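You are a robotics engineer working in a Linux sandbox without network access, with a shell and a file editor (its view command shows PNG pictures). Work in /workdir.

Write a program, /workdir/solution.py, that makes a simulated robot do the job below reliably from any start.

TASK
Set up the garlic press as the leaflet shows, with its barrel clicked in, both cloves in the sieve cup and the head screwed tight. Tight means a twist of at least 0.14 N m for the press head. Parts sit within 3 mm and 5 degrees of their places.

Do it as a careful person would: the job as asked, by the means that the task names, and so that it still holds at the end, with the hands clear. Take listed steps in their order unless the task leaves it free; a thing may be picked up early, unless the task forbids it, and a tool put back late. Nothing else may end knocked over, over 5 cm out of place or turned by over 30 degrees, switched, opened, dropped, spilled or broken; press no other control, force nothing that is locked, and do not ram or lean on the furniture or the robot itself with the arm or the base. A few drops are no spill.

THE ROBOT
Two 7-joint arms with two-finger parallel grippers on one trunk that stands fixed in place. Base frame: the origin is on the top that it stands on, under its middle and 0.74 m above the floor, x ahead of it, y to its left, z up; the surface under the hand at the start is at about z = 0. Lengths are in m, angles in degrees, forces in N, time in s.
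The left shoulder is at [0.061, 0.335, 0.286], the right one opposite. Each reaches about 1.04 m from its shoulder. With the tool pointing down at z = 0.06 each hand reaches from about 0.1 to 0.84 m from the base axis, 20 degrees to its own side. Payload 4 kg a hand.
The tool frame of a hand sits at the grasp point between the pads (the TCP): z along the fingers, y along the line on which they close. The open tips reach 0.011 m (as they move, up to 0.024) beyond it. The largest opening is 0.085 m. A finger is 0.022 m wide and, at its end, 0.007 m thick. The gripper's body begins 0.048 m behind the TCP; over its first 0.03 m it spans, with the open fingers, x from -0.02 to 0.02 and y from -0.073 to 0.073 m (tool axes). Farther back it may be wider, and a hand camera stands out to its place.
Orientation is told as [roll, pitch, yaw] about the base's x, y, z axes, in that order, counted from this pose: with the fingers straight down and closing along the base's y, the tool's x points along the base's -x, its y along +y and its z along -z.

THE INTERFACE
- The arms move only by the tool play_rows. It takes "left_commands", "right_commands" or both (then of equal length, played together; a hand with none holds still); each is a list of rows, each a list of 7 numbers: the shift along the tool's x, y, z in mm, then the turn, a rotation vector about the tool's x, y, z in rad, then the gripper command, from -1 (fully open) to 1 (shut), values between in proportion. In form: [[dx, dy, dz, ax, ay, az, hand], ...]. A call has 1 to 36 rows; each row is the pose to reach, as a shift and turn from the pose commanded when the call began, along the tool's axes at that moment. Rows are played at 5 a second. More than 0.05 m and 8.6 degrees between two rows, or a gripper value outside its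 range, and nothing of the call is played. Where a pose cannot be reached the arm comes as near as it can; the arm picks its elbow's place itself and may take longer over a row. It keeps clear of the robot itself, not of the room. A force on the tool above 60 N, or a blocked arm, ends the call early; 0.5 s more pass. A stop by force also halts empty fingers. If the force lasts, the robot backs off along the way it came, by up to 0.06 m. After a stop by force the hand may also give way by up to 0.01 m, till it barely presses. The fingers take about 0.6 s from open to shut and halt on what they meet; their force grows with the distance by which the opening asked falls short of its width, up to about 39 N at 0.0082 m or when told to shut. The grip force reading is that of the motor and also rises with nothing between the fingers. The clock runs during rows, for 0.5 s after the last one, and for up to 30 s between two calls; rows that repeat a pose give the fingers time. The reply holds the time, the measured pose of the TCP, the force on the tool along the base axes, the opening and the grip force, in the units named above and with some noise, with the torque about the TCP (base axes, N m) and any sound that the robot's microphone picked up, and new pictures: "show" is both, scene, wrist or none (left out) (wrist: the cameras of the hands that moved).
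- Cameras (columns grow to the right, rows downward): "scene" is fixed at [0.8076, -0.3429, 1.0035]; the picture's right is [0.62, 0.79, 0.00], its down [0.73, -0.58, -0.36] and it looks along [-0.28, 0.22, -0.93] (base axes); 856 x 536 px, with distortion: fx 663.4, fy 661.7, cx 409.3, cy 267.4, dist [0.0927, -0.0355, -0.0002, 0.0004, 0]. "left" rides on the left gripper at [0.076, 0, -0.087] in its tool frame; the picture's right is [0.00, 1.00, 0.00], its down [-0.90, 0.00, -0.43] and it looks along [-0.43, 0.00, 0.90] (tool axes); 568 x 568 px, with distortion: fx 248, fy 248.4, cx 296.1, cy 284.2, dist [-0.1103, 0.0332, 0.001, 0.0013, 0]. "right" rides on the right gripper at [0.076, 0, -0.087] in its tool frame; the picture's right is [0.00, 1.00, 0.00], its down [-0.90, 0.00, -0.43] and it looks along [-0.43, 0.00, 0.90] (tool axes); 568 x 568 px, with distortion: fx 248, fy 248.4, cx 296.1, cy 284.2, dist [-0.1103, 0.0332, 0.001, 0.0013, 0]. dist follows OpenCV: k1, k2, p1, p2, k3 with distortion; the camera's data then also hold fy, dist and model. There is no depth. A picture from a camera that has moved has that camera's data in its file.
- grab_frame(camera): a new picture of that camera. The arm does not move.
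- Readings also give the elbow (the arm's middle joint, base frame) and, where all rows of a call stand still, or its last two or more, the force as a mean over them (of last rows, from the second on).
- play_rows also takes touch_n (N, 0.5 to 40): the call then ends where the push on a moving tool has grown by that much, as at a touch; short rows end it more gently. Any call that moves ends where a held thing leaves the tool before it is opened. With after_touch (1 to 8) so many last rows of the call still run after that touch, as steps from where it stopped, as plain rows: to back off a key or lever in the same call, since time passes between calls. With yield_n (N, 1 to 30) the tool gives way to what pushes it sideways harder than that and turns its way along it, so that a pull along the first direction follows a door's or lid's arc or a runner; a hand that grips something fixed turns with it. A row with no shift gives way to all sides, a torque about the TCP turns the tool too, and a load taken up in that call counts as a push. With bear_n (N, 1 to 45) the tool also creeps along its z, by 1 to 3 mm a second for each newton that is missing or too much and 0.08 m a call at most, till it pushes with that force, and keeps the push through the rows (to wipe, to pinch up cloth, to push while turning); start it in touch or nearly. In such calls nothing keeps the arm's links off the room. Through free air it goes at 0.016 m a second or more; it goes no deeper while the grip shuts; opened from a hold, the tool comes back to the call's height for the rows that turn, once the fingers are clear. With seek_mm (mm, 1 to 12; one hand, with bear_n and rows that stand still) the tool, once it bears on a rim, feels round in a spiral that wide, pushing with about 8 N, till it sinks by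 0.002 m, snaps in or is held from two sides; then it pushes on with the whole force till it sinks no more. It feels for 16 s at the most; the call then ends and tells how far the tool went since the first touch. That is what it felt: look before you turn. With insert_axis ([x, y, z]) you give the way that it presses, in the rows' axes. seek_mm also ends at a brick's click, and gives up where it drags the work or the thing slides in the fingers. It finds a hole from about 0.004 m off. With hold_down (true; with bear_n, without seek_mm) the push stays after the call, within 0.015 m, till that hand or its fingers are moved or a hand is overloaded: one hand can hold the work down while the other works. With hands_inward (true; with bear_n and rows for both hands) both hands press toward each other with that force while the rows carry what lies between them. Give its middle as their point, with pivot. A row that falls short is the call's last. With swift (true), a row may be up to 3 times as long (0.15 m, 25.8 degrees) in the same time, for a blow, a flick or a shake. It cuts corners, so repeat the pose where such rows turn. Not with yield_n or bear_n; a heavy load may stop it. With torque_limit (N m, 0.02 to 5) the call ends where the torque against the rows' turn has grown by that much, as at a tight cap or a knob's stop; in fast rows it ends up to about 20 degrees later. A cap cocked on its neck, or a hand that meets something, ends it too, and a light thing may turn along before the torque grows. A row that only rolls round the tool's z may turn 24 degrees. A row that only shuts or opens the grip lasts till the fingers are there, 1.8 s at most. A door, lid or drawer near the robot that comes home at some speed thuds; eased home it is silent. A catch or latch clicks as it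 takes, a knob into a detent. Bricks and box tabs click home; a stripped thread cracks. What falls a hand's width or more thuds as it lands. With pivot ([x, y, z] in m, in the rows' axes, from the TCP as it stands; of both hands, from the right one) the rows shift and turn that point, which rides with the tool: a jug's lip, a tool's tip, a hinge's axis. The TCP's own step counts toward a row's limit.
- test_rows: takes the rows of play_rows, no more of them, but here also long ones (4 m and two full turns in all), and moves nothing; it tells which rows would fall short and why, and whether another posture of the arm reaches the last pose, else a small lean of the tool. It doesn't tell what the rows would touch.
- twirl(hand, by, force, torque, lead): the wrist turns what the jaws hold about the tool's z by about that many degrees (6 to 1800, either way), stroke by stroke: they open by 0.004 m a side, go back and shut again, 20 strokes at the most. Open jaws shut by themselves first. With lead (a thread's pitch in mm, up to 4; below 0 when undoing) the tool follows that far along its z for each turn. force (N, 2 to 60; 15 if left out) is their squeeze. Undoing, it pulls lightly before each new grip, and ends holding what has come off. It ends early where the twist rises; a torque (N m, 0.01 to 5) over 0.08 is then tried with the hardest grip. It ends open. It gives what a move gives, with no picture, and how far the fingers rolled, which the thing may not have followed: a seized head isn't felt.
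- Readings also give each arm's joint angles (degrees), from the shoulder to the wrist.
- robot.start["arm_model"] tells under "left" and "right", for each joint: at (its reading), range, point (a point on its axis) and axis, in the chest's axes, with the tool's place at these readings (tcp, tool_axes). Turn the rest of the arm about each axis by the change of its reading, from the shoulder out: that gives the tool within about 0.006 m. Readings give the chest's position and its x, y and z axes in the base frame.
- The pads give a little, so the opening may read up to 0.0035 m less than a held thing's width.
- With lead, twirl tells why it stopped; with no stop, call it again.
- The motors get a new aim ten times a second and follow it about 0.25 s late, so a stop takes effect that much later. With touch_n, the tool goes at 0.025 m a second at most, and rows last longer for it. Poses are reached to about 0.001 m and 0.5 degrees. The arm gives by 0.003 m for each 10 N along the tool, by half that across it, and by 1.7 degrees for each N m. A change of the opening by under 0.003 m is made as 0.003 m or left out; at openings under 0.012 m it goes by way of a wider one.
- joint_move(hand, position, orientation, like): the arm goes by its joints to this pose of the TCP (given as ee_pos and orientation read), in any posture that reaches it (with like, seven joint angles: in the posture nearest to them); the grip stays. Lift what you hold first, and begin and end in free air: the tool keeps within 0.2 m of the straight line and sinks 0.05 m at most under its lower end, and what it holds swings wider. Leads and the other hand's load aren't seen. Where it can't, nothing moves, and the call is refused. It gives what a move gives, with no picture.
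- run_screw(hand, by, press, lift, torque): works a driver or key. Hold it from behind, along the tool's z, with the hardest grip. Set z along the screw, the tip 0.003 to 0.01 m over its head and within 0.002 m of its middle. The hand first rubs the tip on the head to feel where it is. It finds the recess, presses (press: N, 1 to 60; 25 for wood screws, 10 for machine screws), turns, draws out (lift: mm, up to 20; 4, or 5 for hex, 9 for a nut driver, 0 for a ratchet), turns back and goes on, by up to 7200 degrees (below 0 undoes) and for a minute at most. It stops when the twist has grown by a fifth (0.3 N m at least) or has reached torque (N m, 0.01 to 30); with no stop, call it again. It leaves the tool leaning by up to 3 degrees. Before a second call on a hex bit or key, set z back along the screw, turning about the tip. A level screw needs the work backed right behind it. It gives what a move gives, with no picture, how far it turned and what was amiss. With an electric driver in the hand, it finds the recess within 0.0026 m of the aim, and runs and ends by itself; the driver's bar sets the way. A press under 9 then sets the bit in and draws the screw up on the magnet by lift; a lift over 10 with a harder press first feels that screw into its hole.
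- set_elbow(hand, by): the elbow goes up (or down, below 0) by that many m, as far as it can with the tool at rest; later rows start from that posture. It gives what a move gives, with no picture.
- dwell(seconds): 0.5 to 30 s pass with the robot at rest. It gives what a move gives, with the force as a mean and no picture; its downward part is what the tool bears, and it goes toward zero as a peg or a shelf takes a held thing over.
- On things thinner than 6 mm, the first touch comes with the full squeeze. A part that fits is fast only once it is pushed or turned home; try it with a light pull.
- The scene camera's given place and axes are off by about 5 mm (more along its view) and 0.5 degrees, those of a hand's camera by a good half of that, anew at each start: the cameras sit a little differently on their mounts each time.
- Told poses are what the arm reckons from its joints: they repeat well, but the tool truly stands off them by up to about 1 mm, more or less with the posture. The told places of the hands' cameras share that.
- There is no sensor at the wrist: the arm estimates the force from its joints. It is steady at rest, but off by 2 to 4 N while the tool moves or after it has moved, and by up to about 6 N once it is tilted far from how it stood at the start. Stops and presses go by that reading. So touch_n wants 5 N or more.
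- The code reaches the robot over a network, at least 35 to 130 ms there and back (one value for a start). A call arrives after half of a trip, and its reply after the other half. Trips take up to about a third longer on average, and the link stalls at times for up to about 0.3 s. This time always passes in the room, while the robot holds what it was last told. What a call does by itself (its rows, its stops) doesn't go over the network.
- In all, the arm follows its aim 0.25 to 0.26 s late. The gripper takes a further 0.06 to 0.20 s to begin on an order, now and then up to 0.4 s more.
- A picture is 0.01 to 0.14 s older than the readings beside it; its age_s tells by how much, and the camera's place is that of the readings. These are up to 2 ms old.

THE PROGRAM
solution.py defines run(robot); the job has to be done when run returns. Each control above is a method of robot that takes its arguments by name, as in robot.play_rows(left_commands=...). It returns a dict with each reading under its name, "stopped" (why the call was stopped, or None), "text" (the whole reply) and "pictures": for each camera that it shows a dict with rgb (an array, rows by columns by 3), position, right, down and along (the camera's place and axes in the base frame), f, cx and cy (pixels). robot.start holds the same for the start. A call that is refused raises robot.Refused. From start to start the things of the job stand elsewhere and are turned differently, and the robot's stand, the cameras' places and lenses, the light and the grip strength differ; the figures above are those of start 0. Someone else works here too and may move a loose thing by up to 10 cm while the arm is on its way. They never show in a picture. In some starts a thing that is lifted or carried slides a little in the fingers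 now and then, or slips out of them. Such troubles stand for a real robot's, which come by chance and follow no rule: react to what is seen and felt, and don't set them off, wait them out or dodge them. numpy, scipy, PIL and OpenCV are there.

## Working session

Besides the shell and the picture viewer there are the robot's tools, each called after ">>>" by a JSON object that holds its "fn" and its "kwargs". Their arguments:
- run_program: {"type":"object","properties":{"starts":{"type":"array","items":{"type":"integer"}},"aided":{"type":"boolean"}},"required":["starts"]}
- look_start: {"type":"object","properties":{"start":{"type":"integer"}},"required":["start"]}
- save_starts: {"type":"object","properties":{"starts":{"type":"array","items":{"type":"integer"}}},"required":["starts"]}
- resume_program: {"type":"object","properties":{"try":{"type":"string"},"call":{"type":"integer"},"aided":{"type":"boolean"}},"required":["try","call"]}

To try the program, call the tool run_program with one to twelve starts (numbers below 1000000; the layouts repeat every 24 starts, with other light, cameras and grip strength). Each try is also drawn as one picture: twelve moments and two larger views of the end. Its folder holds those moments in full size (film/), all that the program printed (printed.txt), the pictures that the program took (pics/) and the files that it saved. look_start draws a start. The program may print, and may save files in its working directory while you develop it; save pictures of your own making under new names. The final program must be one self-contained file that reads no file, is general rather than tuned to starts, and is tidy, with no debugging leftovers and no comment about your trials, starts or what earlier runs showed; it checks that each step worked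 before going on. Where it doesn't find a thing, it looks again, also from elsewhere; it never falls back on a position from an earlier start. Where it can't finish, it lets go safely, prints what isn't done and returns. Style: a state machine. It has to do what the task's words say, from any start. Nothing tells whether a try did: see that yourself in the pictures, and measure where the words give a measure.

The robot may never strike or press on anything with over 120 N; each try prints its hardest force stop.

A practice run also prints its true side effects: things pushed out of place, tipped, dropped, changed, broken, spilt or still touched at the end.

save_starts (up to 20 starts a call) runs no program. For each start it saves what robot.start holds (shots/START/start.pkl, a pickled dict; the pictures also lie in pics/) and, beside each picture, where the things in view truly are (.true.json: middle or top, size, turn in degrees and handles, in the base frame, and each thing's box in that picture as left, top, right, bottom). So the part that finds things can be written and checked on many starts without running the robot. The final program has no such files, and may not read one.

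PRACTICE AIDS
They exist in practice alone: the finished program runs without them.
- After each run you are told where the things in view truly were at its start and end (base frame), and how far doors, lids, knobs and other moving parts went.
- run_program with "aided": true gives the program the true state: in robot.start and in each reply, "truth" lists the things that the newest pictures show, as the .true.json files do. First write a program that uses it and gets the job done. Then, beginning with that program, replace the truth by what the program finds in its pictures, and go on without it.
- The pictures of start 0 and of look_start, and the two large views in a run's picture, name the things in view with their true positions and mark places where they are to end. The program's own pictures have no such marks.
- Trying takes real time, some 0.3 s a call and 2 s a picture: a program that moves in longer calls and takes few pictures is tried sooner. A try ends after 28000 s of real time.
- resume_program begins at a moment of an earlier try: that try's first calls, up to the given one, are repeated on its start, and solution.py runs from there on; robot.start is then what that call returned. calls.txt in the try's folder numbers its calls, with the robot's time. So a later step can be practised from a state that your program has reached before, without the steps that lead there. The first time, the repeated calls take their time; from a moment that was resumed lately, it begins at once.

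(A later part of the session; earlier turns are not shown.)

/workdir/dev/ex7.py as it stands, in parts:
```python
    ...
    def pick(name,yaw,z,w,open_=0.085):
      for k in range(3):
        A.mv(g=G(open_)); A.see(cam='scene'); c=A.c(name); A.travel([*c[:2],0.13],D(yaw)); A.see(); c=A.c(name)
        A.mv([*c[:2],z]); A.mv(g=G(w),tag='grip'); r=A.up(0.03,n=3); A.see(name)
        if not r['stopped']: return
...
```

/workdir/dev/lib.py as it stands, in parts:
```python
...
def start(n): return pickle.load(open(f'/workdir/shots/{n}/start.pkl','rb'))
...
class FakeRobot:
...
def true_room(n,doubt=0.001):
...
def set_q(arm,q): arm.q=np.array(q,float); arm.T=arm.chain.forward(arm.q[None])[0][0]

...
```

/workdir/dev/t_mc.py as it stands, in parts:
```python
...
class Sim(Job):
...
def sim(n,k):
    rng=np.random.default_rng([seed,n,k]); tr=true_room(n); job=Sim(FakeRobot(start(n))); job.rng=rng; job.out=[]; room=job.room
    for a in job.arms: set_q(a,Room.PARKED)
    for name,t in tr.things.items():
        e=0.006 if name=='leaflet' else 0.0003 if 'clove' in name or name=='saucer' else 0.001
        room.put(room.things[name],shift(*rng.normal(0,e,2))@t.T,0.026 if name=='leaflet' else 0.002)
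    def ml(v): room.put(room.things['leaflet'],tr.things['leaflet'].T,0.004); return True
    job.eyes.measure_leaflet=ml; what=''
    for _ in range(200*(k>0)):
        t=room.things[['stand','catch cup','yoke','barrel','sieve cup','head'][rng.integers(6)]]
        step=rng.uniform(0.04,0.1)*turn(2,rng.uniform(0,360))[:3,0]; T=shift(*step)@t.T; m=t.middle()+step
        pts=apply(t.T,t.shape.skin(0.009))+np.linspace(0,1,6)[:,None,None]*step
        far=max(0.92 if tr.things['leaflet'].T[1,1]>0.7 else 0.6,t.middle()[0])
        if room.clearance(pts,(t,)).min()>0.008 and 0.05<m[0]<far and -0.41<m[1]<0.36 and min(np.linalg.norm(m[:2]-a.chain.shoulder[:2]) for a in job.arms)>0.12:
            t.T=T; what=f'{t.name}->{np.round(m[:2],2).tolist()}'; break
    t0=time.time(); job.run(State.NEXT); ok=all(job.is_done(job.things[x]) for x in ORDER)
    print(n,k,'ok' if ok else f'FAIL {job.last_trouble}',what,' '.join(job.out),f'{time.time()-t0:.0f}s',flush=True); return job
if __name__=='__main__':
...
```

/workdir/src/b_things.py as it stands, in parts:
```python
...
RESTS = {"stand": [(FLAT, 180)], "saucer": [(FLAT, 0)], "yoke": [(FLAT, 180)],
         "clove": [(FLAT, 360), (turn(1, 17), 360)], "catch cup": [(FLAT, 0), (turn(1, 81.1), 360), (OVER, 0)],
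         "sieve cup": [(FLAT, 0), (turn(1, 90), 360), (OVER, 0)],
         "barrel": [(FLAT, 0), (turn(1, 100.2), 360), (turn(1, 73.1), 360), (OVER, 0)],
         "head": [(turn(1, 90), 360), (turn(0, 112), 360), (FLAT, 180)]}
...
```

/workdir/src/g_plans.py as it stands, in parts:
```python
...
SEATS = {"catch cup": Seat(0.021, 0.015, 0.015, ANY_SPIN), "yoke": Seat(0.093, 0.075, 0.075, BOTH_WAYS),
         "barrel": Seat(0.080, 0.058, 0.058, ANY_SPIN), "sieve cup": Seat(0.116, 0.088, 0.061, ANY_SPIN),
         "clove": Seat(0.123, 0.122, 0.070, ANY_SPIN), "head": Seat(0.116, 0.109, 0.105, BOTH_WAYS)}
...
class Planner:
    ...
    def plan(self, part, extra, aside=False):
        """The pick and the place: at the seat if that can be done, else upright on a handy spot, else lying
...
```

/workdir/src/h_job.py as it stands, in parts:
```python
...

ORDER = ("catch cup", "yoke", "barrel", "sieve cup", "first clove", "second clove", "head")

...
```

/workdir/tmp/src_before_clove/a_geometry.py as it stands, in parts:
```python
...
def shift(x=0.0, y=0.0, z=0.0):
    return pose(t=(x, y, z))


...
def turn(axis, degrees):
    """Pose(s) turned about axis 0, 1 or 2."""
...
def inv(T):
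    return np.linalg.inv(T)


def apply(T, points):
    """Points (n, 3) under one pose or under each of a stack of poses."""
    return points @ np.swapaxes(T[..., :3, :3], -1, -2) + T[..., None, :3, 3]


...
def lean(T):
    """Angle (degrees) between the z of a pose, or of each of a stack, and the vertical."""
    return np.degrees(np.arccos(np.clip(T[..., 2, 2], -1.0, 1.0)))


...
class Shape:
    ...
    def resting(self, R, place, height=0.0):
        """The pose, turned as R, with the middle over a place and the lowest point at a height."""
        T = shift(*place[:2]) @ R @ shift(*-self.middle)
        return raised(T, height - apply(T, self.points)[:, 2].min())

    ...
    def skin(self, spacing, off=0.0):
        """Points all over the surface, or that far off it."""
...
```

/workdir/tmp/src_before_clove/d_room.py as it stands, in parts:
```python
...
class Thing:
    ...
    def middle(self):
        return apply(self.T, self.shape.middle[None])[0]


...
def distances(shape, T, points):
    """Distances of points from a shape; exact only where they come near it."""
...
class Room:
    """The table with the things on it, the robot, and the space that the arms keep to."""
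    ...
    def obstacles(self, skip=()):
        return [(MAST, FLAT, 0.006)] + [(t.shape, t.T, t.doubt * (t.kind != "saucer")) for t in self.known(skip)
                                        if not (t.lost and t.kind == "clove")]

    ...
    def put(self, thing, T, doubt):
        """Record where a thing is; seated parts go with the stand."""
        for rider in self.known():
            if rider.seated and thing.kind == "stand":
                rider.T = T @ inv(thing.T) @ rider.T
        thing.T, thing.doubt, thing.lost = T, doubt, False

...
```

```bash
cd /workdir; cat > dev/t_cfall.py <<'EOF'
# fallen cloves: t_cfall.py SEED TRIALS [layouts]
from t_mc import *
res=Counter()
for k in range(trials):
  for n in lay:
    for where in ('start','in saucer','by saucer','by stand','on plate'):
      rng=np.random.default_rng([seed,n,k]); tr=true_room(n); job=Sim(FakeRobot(start(n))); job.rng=rng; job.out=[]; room=job.room
      for a in job.arms: set_q(a,Room.PARKED); a.calibrated=True
      for nm,t in tr.things.items(): room.put(room.things[nm],t.T,0.026 if nm=='leaflet' else 0.001)
      for nm in ORDER[:4 if where=='start' else 5]:
        t=room.things[nm]; t.seated=True; room.put(t,job.stand.T@shift(z=SEATS[t.kind].home),0.0)
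      t=room.things['second clove']; R=turn(2,rng.uniform(0,360))@RESTS['clove'][rng.integers(2)][0]; way=turn(2,rng.uniform(0,360))[:3,0]
      if where!='start':
        base=room.things['saucer' if 'saucer' in where else 'stand']; c=base.middle(); h={'in saucer':0.004,'on plate':0.015}.get(where,0.0)
        def gapat(r): 
            pts=apply(t.shape.resting(R,c+r*way,h+0.001),t.shape.skin(0.003)); return min(distances(s,U,pts).min() for s,U,_ in room.obstacles((t,)))
        if where=='in saucer': r=max(r for r in np.arange(0,0.04,0.001) if gapat(r)>0.0003)*rng.uniform(0.7,1)
        elif where=='on plate':
            ok=[r for r in np.arange(0.03,0.085,0.001) if gapat(r)>0.0003 and np.all(np.abs(apply(inv(base.T),(c+r*way)[None])[0,:2])<(0.08,0.05))]
            if not ok: continue
            r=rng.choice(ok)
        else:
            ok=[r for r in np.arange(0.05,0.14,0.001) if gapat(r)>0.0003]
            if not ok: continue
            r=ok[0]+rng.uniform(0,0.004)
        room.put(t,t.shape.resting(R,c+r*way,h),0.001); t.upset=True
      t0=time.time(); pick,place=job.planner.plan(t,{a:0 for a in job.arms})
      what='none' if not pick else 'drag' if place.hover is None else 'seat' if place.seats else 'stage'
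      res[where,what]+=1
      if where=='start' and pick: print(n,what,f'{pick.cost:.1f}+{place.cost:.1f} grip{pick.grip.cost:.1f} tilt{180-lean(t.T@inv(pick.hold)):.0f}',end=' | ')
      if time.time()-t0>15: print(n,where,what,f'{time.time()-t0:.0f}s',end=' | ')
print(); print(sorted(res.items()))
EOF
(time dev/py dev/t_cfall.py 0 1 $(seq 0 11)) > tmp/a.txt 2>&1 & (time dev/py dev/t_cfall.py 0 1 $(seq 12 23)) > tmp/b.txt 2>&1; wait; cat tmp/a.txt tmp/b.txt | grep -v -E "^(user|sys|$)"
```

```text
0 seat 1.8+1.1 grip0.0 tilt0 | 1 seat 1.9+1.1 grip0.0 tilt0 | 2 seat 2.9+1.6 grip0.9 tilt15 | 3 seat 1.7+1.2 grip0.0 tilt0 | 4 seat 1.9+1.6 grip0.0 tilt0 | 5 seat 2.9+1.6 grip0.9 tilt15 | 6 seat 1.8+1.1 grip0.0 tilt0 | 7 seat 2.0+1.4 grip0.0 tilt0 | 8 seat 1.8+1.3 grip0.0 tilt0 | 9 seat 2.9+1.4 grip0.9 tilt15 | 10 seat 1.8+1.6 grip0.0 tilt0 | 11 seat 1.9+1.2 grip0.0 tilt0 | 
[(('by saucer', 'drag'), 7), (('by saucer', 'none'), 2), (('by saucer', 'seat'), 3), (('by stand', 'drag'), 4), (('by stand', 'none'), 5), (('by stand', 'seat'), 3), (('in saucer', 'none'), 3), (('in saucer', 'seat'), 9), (('on plate', 'none'), 10), (('on plate', 'seat'), 2), (('start', 'seat'), 12)]
real	3m57.660s
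12 seat 1.8+1.3 grip0.0 tilt0 | 13 seat 2.2+1.2 grip0.0 tilt0 | 14 seat 1.9+1.7 grip0.0 tilt0 | 15 seat 1.9+1.1 grip0.0 tilt0 | 16 seat 1.8+1.1 grip0.0 tilt0 | 17 seat 1.8+1.1 grip0.0 tilt0 | 18 seat 2.5+1.3 grip0.0 tilt0 | 19 seat 1.7+1.3 grip0.0 tilt0 | 20 seat 1.7+1.2 grip0.0 tilt0 | 21 seat 1.8+1.1 grip0.0 tilt0 | 21 on plate drag 17s | 22 seat 3.0+1.6 grip0.9 tilt15 | 23 seat 2.0+1.2 grip0.0 tilt0 | 
[(('by saucer', 'drag'), 5), (('by saucer', 'none'), 1), (('by saucer', 'seat'), 6), (('by stand', 'drag'), 9), (('by stand', 'none'), 1), (('by stand', 'seat'), 2), (('in saucer', 'none'), 2), (('in saucer', 'seat'), 10), (('on plate', 'drag'), 1), (('on plate', 'none'), 10), (('on plate', 'seat'), 1), (('start', 'seat'), 12)]
real	3m59.767s
```

```bash
cd /workdir && ls && wc -l src/*.py
```

```text
dev
pics
runs
shots
solution.py
src
start0
tmp
   290 src/a_geometry.py
    72 src/b_things.py
   201 src/c_arm.py
   302 src/d_room.py
   300 src/e_vision.py
   172 src/f_eyes.py
   338 src/g_plans.py
   503 src/h_job.py
  2178 total
```

```bash
cd /workdir && diff -r tmp/src_before_clove src | head -300
```

```text
diff -r tmp/src_before_clove/b_things.py src/b_things.py
44c44
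<          "clove": [(FLAT, 360), (turn(1, 30), 360)], "catch cup": [(FLAT, 0), (turn(1, 81.1), 360), (OVER, 0)],
---
>          "clove": [(FLAT, 360), (turn(1, 17), 360)], "catch cup": [(FLAT, 0), (turn(1, 81.1), 360), (OVER, 0)],
diff -r tmp/src_before_clove/g_plans.py src/g_plans.py
41a42,48
> def clove_grip(depth, tilt, about, roll, cost):
>     """A grip whose pads reach that far past a clove's thickest place; leaning, they take it near their lower edge."""
>     turned = turn(2, about) @ turn(0, roll)
>     tip = shift(-3) @ turned @ turn(1, tilt) @ (-np.clip(tilt / 5, -7, 7), 0, -depth, 1)
>     return make_grip("clove", tip[:3], tilt, 14.5, BOTH_WAYS, True, cost, 9, turned)
> 
> 
64,66c71,72
<         found = [make_grip(kind, (-3, 0, level + 6 * abs(math.sin(math.radians(tilt)))), tilt, 14.5, BOTH_WAYS, True,
<                            cost + (abs(about) + abs(roll)) / 20, 9, turn(2, about) @ turn(0, roll))
<                  for level, cost in ((-5, 0.0), (-4, 0.5), (-3, 1.3), (-1, 3.0)) for tilt in range(-60, 61, 15)
---
>         found = [clove_grip(depth, tilt, about, roll, cost + (abs(about) + abs(roll)) / 20)
>                  for depth, cost in ((5, 0.0), (4, 0.4), (3, 1.3)) for tilt in range(-60, 61, 15)
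81,83c87,89
<     skin = apply(part.T, part.shape.skin(0.004))
<     for yaw, tilt in lattice(ANY_SPIN, (0, -25, 25, -45, 45, -60, 60, -72, 72)):
<         tips = shift(*skin.mean(0)) @ turn(2, yaw) @ turn(1, tilt) @ TOOL_DOWN @ shift(z=0.006)
---
>     skin, depth = apply(part.T, part.shape.skin(0.003)), min(0.006, part.shape.thickness / 3)
>     for yaw, tilt, aside in lattice(ANY_SPIN, (0, -25, 25, -45, 45, -60, 60, -72, 72), (0, -0.007, 0.007)):
>         tips = shift(*skin.mean(0)) @ turn(2, yaw) @ turn(1, tilt) @ TOOL_DOWN @ shift(aside, 0, depth)
92c98,99
<             yield Grip(inv(part.T) @ tool, high - low, opening, np.zeros(1), False, 150 * math.hypot(*askew[::2]))
---
>             cost = 150 * (math.hypot(*askew[::2]) + abs(aside))
>             yield Grip(inv(part.T) @ tool, high - low, opening, np.zeros(1), False, cost)
296c303
<         if not aside and part.kind not in ("yoke", "clove"):
---
>         if not aside and part.kind != "yoke":
diff -r tmp/src_before_clove/h_job.py src/h_job.py
236,237d235
<         if self.place and self.place.hover is None:
<             return State.DRAG
242,243c240,243
<             if abs(arm.opening - grip.width + 0.0005) > 0.003:
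<                 raise Trouble(f"the fingers didn't close on the {part.name} as they should")
---
>         if self.place and self.place.hover is None:
>             return State.DRAG
>         if part.kind != "clove" and abs(arm.opening - grip.width + 0.0005) > 0.003:
>             raise Trouble(f"the fingers didn't close on the {part.name} as they should")
253c253
<         """Take a clove with the least squeeze that holds it."""
---
>         """Take a clove with the least squeeze that holds it. One that has fallen may lie on a broader side."""
255c255
<         for opening in (0.0138, 0.0128, 0.0118, 0.0108):
---
>         for opening in np.arange(self.pick.grip.width - 0.0007 + 0.002 * self.part.upset, 0.0105, -0.001):
266d265
<             arm.jaws(0.0)
```

```bash
cd /workdir && cat src/g_plans.py
```

```text
# ----------------------------------------------------------------------------
# Grips, and plans to take a part to its seat
# ----------------------------------------------------------------------------

# For each part, the height of its origin over the table: where it first meets the press,
# where the fingers let it go, and where it ends.
Seat = namedtuple("Seat", "entry release home spins")
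ANY_SPIN, BOTH_WAYS = np.arange(0, 360, 15), np.array([0, 180])
SEATS = {"catch cup": Seat(0.021, 0.015, 0.015, ANY_SPIN), "yoke": Seat(0.093, 0.075, 0.075, BOTH_WAYS),
         "barrel": Seat(0.080, 0.058, 0.058, ANY_SPIN), "sieve cup": Seat(0.116, 0.088, 0.061, ANY_SPIN),
         "clove": Seat(0.123, 0.122, 0.070, ANY_SPIN), "head": Seat(0.116, 0.109, 0.105, BOTH_WAYS)}

# `at` is the tool's pose in the part's frame, good under each of the `spins` about the part's z.
Grip = namedtuple("Grip", "at width opening spins seats cost")


def make_grip(kind, tip, tilt, width, spins, seats, cost=0.0, spare=16, turned=FLAT):
    """A grip with the middle of the fingertips at `tip` (mm), leaning about the closing line."""
    at = backed(shift(*np.array(tip) / 1000) @ turned @ turn(1, tilt) @ TOOL_DOWN, finger_reach(width / 1000))
    opening = min(width + spare, 85)
    points = np.vstack([hand_points(round(width + 3)), *(hand_points(round(opening)) - z * UP for z in (0, 0.015))])
    clear = distances(SHAPES[kind], FLAT, apply(turn(2, spins) @ at, points)).min(1) > 0.0002
    cost += 0.5 * bool(tilt) + (tilt / 90) ** 2
    return Grip(at, width / 1000, opening / 1000, np.array(spins)[clear], seats, cost)


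def round_grips(kind, width, level, tilts, seats_up_to=-1, cost=0.0):
    """Grips across a round part; the pads reach down (from below: up) to the level."""
    for tilt in tilts:
        sine = math.sin(math.radians(tilt))
        tip = (-8 * sine, 0, level + 11 * abs(sine) * (1 if abs(tilt) <= 90 else -1))
        yield make_grip(kind, tip, tilt, width, ANY_SPIN, abs(tilt) <= seats_up_to, cost)


def end_grip(kind, length):
    """A grip from end to end, for a part that has rolled up against something."""
    return make_grip(kind, (0, -4, length / 2), 0, length, ANY_SPIN, False, 2.0, turned=turn(0, 90))


def clove_grip(depth, tilt, about, roll, cost):
    """A grip whose pads reach that far past a clove's thickest place; leaning, they take it near their lower edge."""
    turned = turn(2, about) @ turn(0, roll)
    tip = shift(-3) @ turned @ turn(1, tilt) @ (-np.clip(tilt / 5, -7, 7), 0, -depth, 1)
    return make_grip("clove", tip[:3], tilt, 14.5, BOTH_WAYS, True, cost, 9, turned)


@lru_cache(None)
def grips(kind):
    above, below = np.arange(-90, 91, 15), np.r_[105:181:15, -165:-104:15]
    if kind == "catch cup":
        found = [*round_grips(kind, 53, 13, above, 30), *round_grips(kind, 53, 28, below)]
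    elif kind == "sieve cup":
        found = [*round_grips(kind, 40, 30, above, 45), *round_grips(kind, 40, 20, below), end_grip(kind, 44)]
    elif kind == "barrel":
        found = [*round_grips(kind, 46.6, 27.5, above, 0), *round_grips(kind, 58, 35, below), end_grip(kind, 58)]
    elif kind == "head":
        found = [make_grip(kind, (0, 0, 4.8), 0, 54, BOTH_WAYS, True),
                 *round_grips(kind, 25.2, 16.5, (45, 60, 75, 90, -60, -75, -90)),
                 *round_grips(kind, 54, 17, below, cost=0.5), *round_grips(kind, 54, -3, (75, 90, -75, -90), cost=0.5)]
    elif kind == "yoke":
        found = []
        for tilt in range(-60, 61, 15):
            sine, cosine = math.sin(math.radians(tilt)), math.cos(math.radians(tilt))
            along, level = -11 * np.sign(tilt) * cosine, -3.5 + 11 * abs(sine)
            found.append(make_grip(kind, (along, 0, level), tilt, 72, BOTH_WAYS, abs(tilt) <= 30))
            for end in (1, -1):
                found.append(make_grip(kind, (54 * end + along, 0, level), tilt, 32, BOTH_WAYS, abs(tilt) <= 15, 1.5))
    else:
        found = [clove_grip(depth, tilt, about, roll, cost + (abs(about) + abs(roll)) / 20)
                 for depth, cost in ((5, 0.0), (4, 0.4), (3, 1.3)) for tilt in range(-60, 61, 15)
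                 for about, roll in ((0, 0), (20, 0), (-20, 0), (0, 20), (0, -20), (0, 35), (0, -35))]
    return [grip for grip in found if len(grip.spins)]


@lru_cache(None)
def hooks():
    """Ways to put the shut fingers into the yoke's hexagon."""
    angles = np.radians(np.arange(-45, 46, 15))
    return [make_grip("yoke", (-11 * np.sign(a) * math.cos(a), 0, -3 + 11 * abs(math.sin(a))), math.degrees(a), 0,
                      ANY_SPIN, False, spare=0) for a in angles]


def rough_grips(part):
    """Ways to shut the fingers round a part however it lies: good enough to draw it over the table."""
    skin, depth = apply(part.T, part.shape.skin(0.003)), min(0.006, part.shape.thickness / 3)
    for yaw, tilt, aside in lattice(ANY_SPIN, (0, -25, 25, -45, 45, -60, 60, -72, 72), (0, -0.007, 0.007)):
        tips = shift(*skin.mean(0)) @ turn(2, yaw) @ turn(1, tilt) @ TOOL_DOWN @ shift(aside, 0, depth)
        local = apply(inv(tips), skin)
        local = local[(np.abs(local[:, 0]) < 0.012) & (local[:, 2] < 0)]
        low, high = local[:, 1].min(), local[:, 1].max()
        askew = local[local[:, 1] > high - 0.0015].mean(0) - local[local[:, 1] < low + 0.0015].mean(0)
        tool = backed(tips @ shift(y=(low + high) / 2), finger_reach(high - low))
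        opening = min(high - low + 0.014, WIDE)
        points = np.vstack([tool_points(opening) - z * UP for z in (0, 0.015, 0.03)])
        if distances(part.shape, part.T, apply(tool, points)).min() > 0.002:
            cost = 150 * (math.hypot(*askew[::2]) + abs(aside))
            yield Grip(inv(part.T) @ tool, high - low, opening, np.zeros(1), False, cost)


def jaw_points(grip):
    """Points on the gripper both open and closed on the part."""
    closed = tool_points(grip.width)
    return np.vstack([tool_points(grip.opening), closed[closed[:, 2] > 0.005]])


def over_table(shape, grip, side):
    """Whether the hand keeps off the table when the part rests on it with its axis at that lean."""
    tool = shape.resting(turn(1, side), (0, 0)) @ grip.at
    return lean(tool) > 95 and apply(tool, jaw_points(grip))[:, 2].min() > 0.0005


def upright_leans(kind):
    """The leans at which a part may be let go and then stands upright."""
    return (0, -15, 15, -30, 30) if kind == "head" else (0,)


def seating_grips(kind):
    return [grip for grip in grips(kind) if grip.seats]


@lru_cache(None)
def standing_grips(kind):
    """The grips with which a part can be stood on the table."""
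    return [grip for grip in grips(kind) if any(over_table(SHAPES[kind], grip, side) for side in upright_leans(kind))]


def settled(shape, T):
    """How a part ends up that is let go on the table at a pose: from a small lean it tips upright."""
    R = pose(T[:3, :3])
    if lean(R) < 45:
        R = twist(np.r_[0, 0, 0, math.radians(lean(R)) * unit(np.cross(R[:3, 2], UP))]) @ R
    return shape.resting(R, apply(T, shape.middle[None])[0])


# `hold` is the part's pose in the tool frame; `target` is where the part is to be put. `hover` is the
# arm's posture before it goes down; a place that the part is drawn to has none.
Pick = namedtuple("Pick", "cost arm grip hold hover")
Place = namedtuple("Place", "cost target hover seats")


class Planner:
    """Chooses an arm and a grip, and where to put a part down if it needs another grip."""

    APPROACH = 0.09
    LIFT = 0.035
    HANDY = np.array([0.4, 0.0, 0.0])       # where both hands work with ease

    def __init__(self, room):
        self.room = room
        self.failed = []        # tool poses at which something went wrong

    def shunned(self, tools):
        """What it costs to set out again for poses like those at which something went wrong."""
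        return sum(2 * np.exp(-np.sum(((tools - T) * [1.5, 1.5, 1.5, 15]) ** 2, (-2, -1))) for T in self.failed)

    def picks(self, arm, part, allowed):
        """For each grip the best way for an arm to take the part with it, the best first."""
        room, tools, costs, used, served = self.room, [], [], [], set()
        for grip in allowed:
            poses = part.T @ turn(2, grip.spins) @ grip.at
            poses = poses[(lean(poses) > 95) & (np.abs(poses[:, 2, 1]) < 0.72)]
            gaps = room.tool_gaps(poses, jaw_points(grip), (part,)) if len(poses) else np.zeros(0)
            for T, clearance in zip(poses[gaps > 0.0005], gaps[gaps > 0.0005]):
                tools.append(T)
                used.append(grip)
                costs.append(grip.cost + ((180 - lean(T)) / 60) ** 2 + 6 * T[2, 1] ** 2 + max(0, 1 - clearance / 0.008)
                             + self.shunned(backed(T, self.APPROACH)))
        for cost, number, q in room.postures(arm, np.array(tools), arm.q, np.array(costs), (part,)) if tools else ():
            T, grip = tools[number], used[number]
            if id(grip) in served:
                continue
            way = arm.chain.follow(q, backed(T, self.APPROACH))
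            if (room.is_clear(arm, way, tool_points(grip.opening), part)
                    and room.is_clear(arm, arm.chain.follow(q, raised(T, self.LIFT)), tool_points(grip.width), part)):
                served.add(id(grip))
                yield Pick(cost, arm, grip, inv(T) @ part.T, way[-1])

    def places(self, part, pick, targets, costs, rise, seats):
        """Those of the targets that the arm can lower the held part to from `rise` above, the best first."""
        room, arm, grip, tools = self.room, pick.arm, pick.grip, targets @ inv(pick.hold)
        gaps = room.tool_gaps(tools, jaw_points(grip), (part,))
        good = np.flatnonzero(gaps > 0.0003)
        if not len(good):
            return
        costs = costs + np.maximum(0, 1 - gaps / 0.008) + 0.5 * (tools[:, 2, 0] < -0.3)
        costs += self.shunned(raised(tools, rise))
        for cost, number, q in room.postures(arm, tools[good], pick.hover, costs[good], (part,), True):
            T = tools[good[number]]
            way = arm.chain.follow(q, raised(T, rise))
            if (room.is_clear(arm, way, tool_points(grip.width), part)
                    and room.is_clear(arm, arm.chain.follow(q, backed(T, 0.06)), tool_points(grip.opening), part)
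                    and (not seats or part.kind not in ("barrel", "head") or self.can_spin(arm, part, q))):
                yield Place(cost, targets[good[number]], way[-1], seats)

    def can_spin(self, arm, part, q):
        """Whether the wrist is free to turn as far as this part needs."""
        T, points, wound = arm.chain.forward(q[None])[0][0], tool_points(WIDE), arm.chain.wound(q)
        turns = (150 - wound, -110 - wound) if part.kind == "head" else (math.copysign(70, -wound),)
        return all(self.room.is_clear(arm, arm.chain.follow(q, *(T @ turn(2, np.linspace(0, by, 5)))),
                                      points[points[:, 2] < 0], part) for by in turns)

    def at_seat(self, part, pick):
        seat = SEATS[part.kind]
        targets = self.room.things["stand"].T @ shift(z=seat.release) @ turn(2, seat.spins)
        rise = max(seat.entry, 0.09) + 0.025 - seat.release
        return next(self.places(part, pick, targets, np.zeros(len(targets)), rise, True), None)

    def on_table(self, part, pick, attitudes, then=None):
        """A free spot to put the part down at in one of the attitudes, given with their costs,
        and where it can be taken again with one of the grips `then`."""
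        spots = self.room.free_spots(part)
        for R, extra in attitudes if spots else ():
            poses = np.array([part.shape.resting(turn(2, yaw) @ R, spot) for spot, _ in spots for yaw in ANY_SPIN])
            costs = np.repeat([cost + extra for _, cost in spots], len(ANY_SPIN))
            for place in islice(self.places(part, pick, poses, costs, self.LIFT, False), 0, 40, 4):
                if then is None or self.can_take(part, settled(part.shape, place.target), then):
                    return place
        return None

    def can_take(self, part, T, allowed, to_seat=False):
        """Whether an arm could take the part with one of these grips if it were at T."""
        now, part.T = part.T, T
        possible = any(not to_seat or self.at_seat(part, pick)
                       for arm in self.room.arms for pick in islice(self.picks(arm, part, allowed), 2))
        part.T = now
        return possible

    def leaning(self, part, pick, sides):
        """The attitudes, with their costs, in which the held part leans that far about the closing line."""
        closing = turn(2, 90 - heading(inv(pick.hold)[:3, 1]))
        grip = pick.grip._replace(at=closing @ inv(pick.hold))
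        return [(turn(1, side) @ closing, abs(side) / 10) for side in sides if over_table(part.shape, grip, side)]

    def upright(self, part, pick):
        return self.on_table(part, pick, self.leaning(part, pick, upright_leans(part.kind)), seating_grips(part.kind))

    def lying(self, part, pick):
        side = lean(RESTS[part.kind][1][0])
        on_its_side = 45 < lean(part.T) < 135
        attitudes = [(pose(part.T[:3, :3]), 0.0)] if on_its_side else self.leaning(part, pick, (side, -side))
        return self.on_table(part, pick, attitudes, standing_grips(part.kind))

    def draws(self, part):
        """Shifts over the table after which a part can be taken properly, the shortest first.
        The yoke trails behind the hook, and may swing round till a corner of its hexagon leads."""
        room, hooked = self.room, part.kind == "yoke"
        inward, rim = self.HANDY - part.middle(), part.shape.skin(0.009)
        then = (seating_grips if hooked else standing_grips if lean(part.T) < 45 else grips)(part.kind)
        for distance in (0.1, 0.13, 0.16, 0.2, 0.25, 0.3):
            for course in heading(inward) + np.array([0, -10, 10, -20, 20, -35, 35, -50, 50, -70, 70, -90, 90]):
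                way, swings = turn(2, course)[:3, 0], [0] + [wrap(course - heading(part.T[:3, 0]), 60)] * hooked
                ends = shift(*(distance - 0.018) * way) @ part.T @ turn(2, swings)
                gaps = np.min([room.sliding_gaps(apply(between(part.T, T, 12), rim), part) for T in ends], 0)
                at_first = room.sliding_gaps(apply(part.T, rim), part)
                if (np.linalg.norm(inward - distance * way) < max(np.linalg.norm(inward) + 0.02, 0.25)
                        and gaps.min() > min(at_first - 0.002, 0.015)
                        and all(self.can_take(part, T, then, hooked) for T in ends)):
                    yield distance * way

    def dragged(self, draws, part, pick):
        """The first of the draws that the arm can make with this hold on the part."""
        arm, tool = pick.arm, part.T @ inv(pick.hold)
        for step in draws:
            end = shift(*step) @ tool
            way = arm.chain.follow(pick.hover, tool, end, backed(end, 0.06))
            if self.room.is_clear(arm, way, jaw_points(pick.grip), part):
                return Place(10 * np.linalg.norm(step), shift(*step) @ part.T, None, False)
        return None

    def outlook(self, arm, point, distance, slant=0, axis=UP, unlike=()):
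        """A posture in which the arm's camera sees a point from about that far and at about that
        slant to an axis, with the hand turned unlike in the given poses; and its cost."""
        room, points = self.room, tool_points(arm.opening)
        turns = np.array([turn(2, yaw) @ turn(1, pitch) @ TOOL_DOWN
                          for yaw in ANY_SPIN for pitch in (-10, 5, -25, 20, -40, 35, 50, 65)])
        sight = turn(1, -12)[:3, 2]
        tools = np.vstack([shift(*point) @ turns @ shift(*(-far * sight - arm.mount[:3, 3]))
                           for far in (distance, distance + 0.06)])
        eyes = (tools @ arm.mount)[:, :3, 3]
        slants = np.degrees(np.arccos(np.minimum(np.abs(unit(eyes - point) @ axis), 1)))
        costs = ((slants - slant) / 25) ** 2 + np.repeat([0, 1], len(turns)) + self.shunned(tools)
        for T in unlike:
            costs += 6 * np.maximum(0, tools[:, :3, 1] @ T[:3, 1])
        screens = [(shape, T, 0.03) for shape, T, _ in room.screens()[:-2]]
        good = np.flatnonzero(room.tool_gaps(tools, points) > 0.025)
        for cost, number, q in room.postures(arm, tools[good], arm.q, costs[good]):
            eye = eyes[good[number]]
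            if not hidden(point + 0.07 * unit(eye - point)[None], eye, screens)[0]:
                return cost, q
        return np.inf, None

    def ways(self, part, aside):
        """What can be done with a part, the best first: how its place is found, and the grips for it."""
        if not aside:
            yield self.at_seat, seating_grips(part.kind)
        if not aside and part.kind == "yoke" and part.T[2, 3] < 0.007:
            yield partial(self.dragged, list(islice(self.draws(part), 5))), hooks()
        yield self.upright, standing_grips(part.kind)
        if lean(part.T) > 45:
            yield self.lying, grips(part.kind)
        if not aside and part.kind != "yoke":
            yield partial(self.dragged, list(islice(self.draws(part), 12))), list(rough_grips(part))

    def plan(self, part, extra, aside=False):
        """The pick and the place: at the seat if that can be done, else upright on a handy spot, else lying
        there, else drawn to where it can be taken. A seated part is only taken hold of, and one that is to go
        `aside` only put on the table. `extra` is each arm's added cost."""
        if part.seated:
            picks = [pick for arm in self.room.arms for pick in self.picks(arm, part, seating_grips(part.kind))]
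            return min(picks, key=lambda pick: pick.cost + extra[pick.arm], default=None), None
        for place_for, allowed in self.ways(part, aside):
            best = (np.inf, None, None)
            for arm in sorted(self.room.arms, key=extra.get):
                for pick in islice(self.picks(arm, part, allowed), 8):
                    if pick.cost + extra[arm] + 0.5 > best[0]:
                        break
                    place = place_for(part, pick)
                    if place and pick.cost + place.cost + extra[arm] < best[0]:
                        best = pick.cost + place.cost + extra[arm], pick, place
            if best[1]:
                return best[1:]
        return None, None

    def hindrance(self, part, extra):
        """The neighbour to put aside for a part that has no plan: one without which it would have one,
        else the nearest."""
        def frees(other):
            now, other.T = other.T, None
            possible = self.plan(part, extra)[0] is not None
            other.T = now
            return possible

        near = {t: np.linalg.norm(t.middle() - part.middle()) for t in self.room.loose()
                if t.kind in SEATS and t.kind != "clove" and t is not part and not t.lost}
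        movable = [t for t in sorted(near, key=near.get) if near[t] < 0.3 and self.plan(t, extra, aside=True)[0]]
        return next(filter(frees, movable), movable[0] if movable and near[movable[0]] < 0.2 else None)
```

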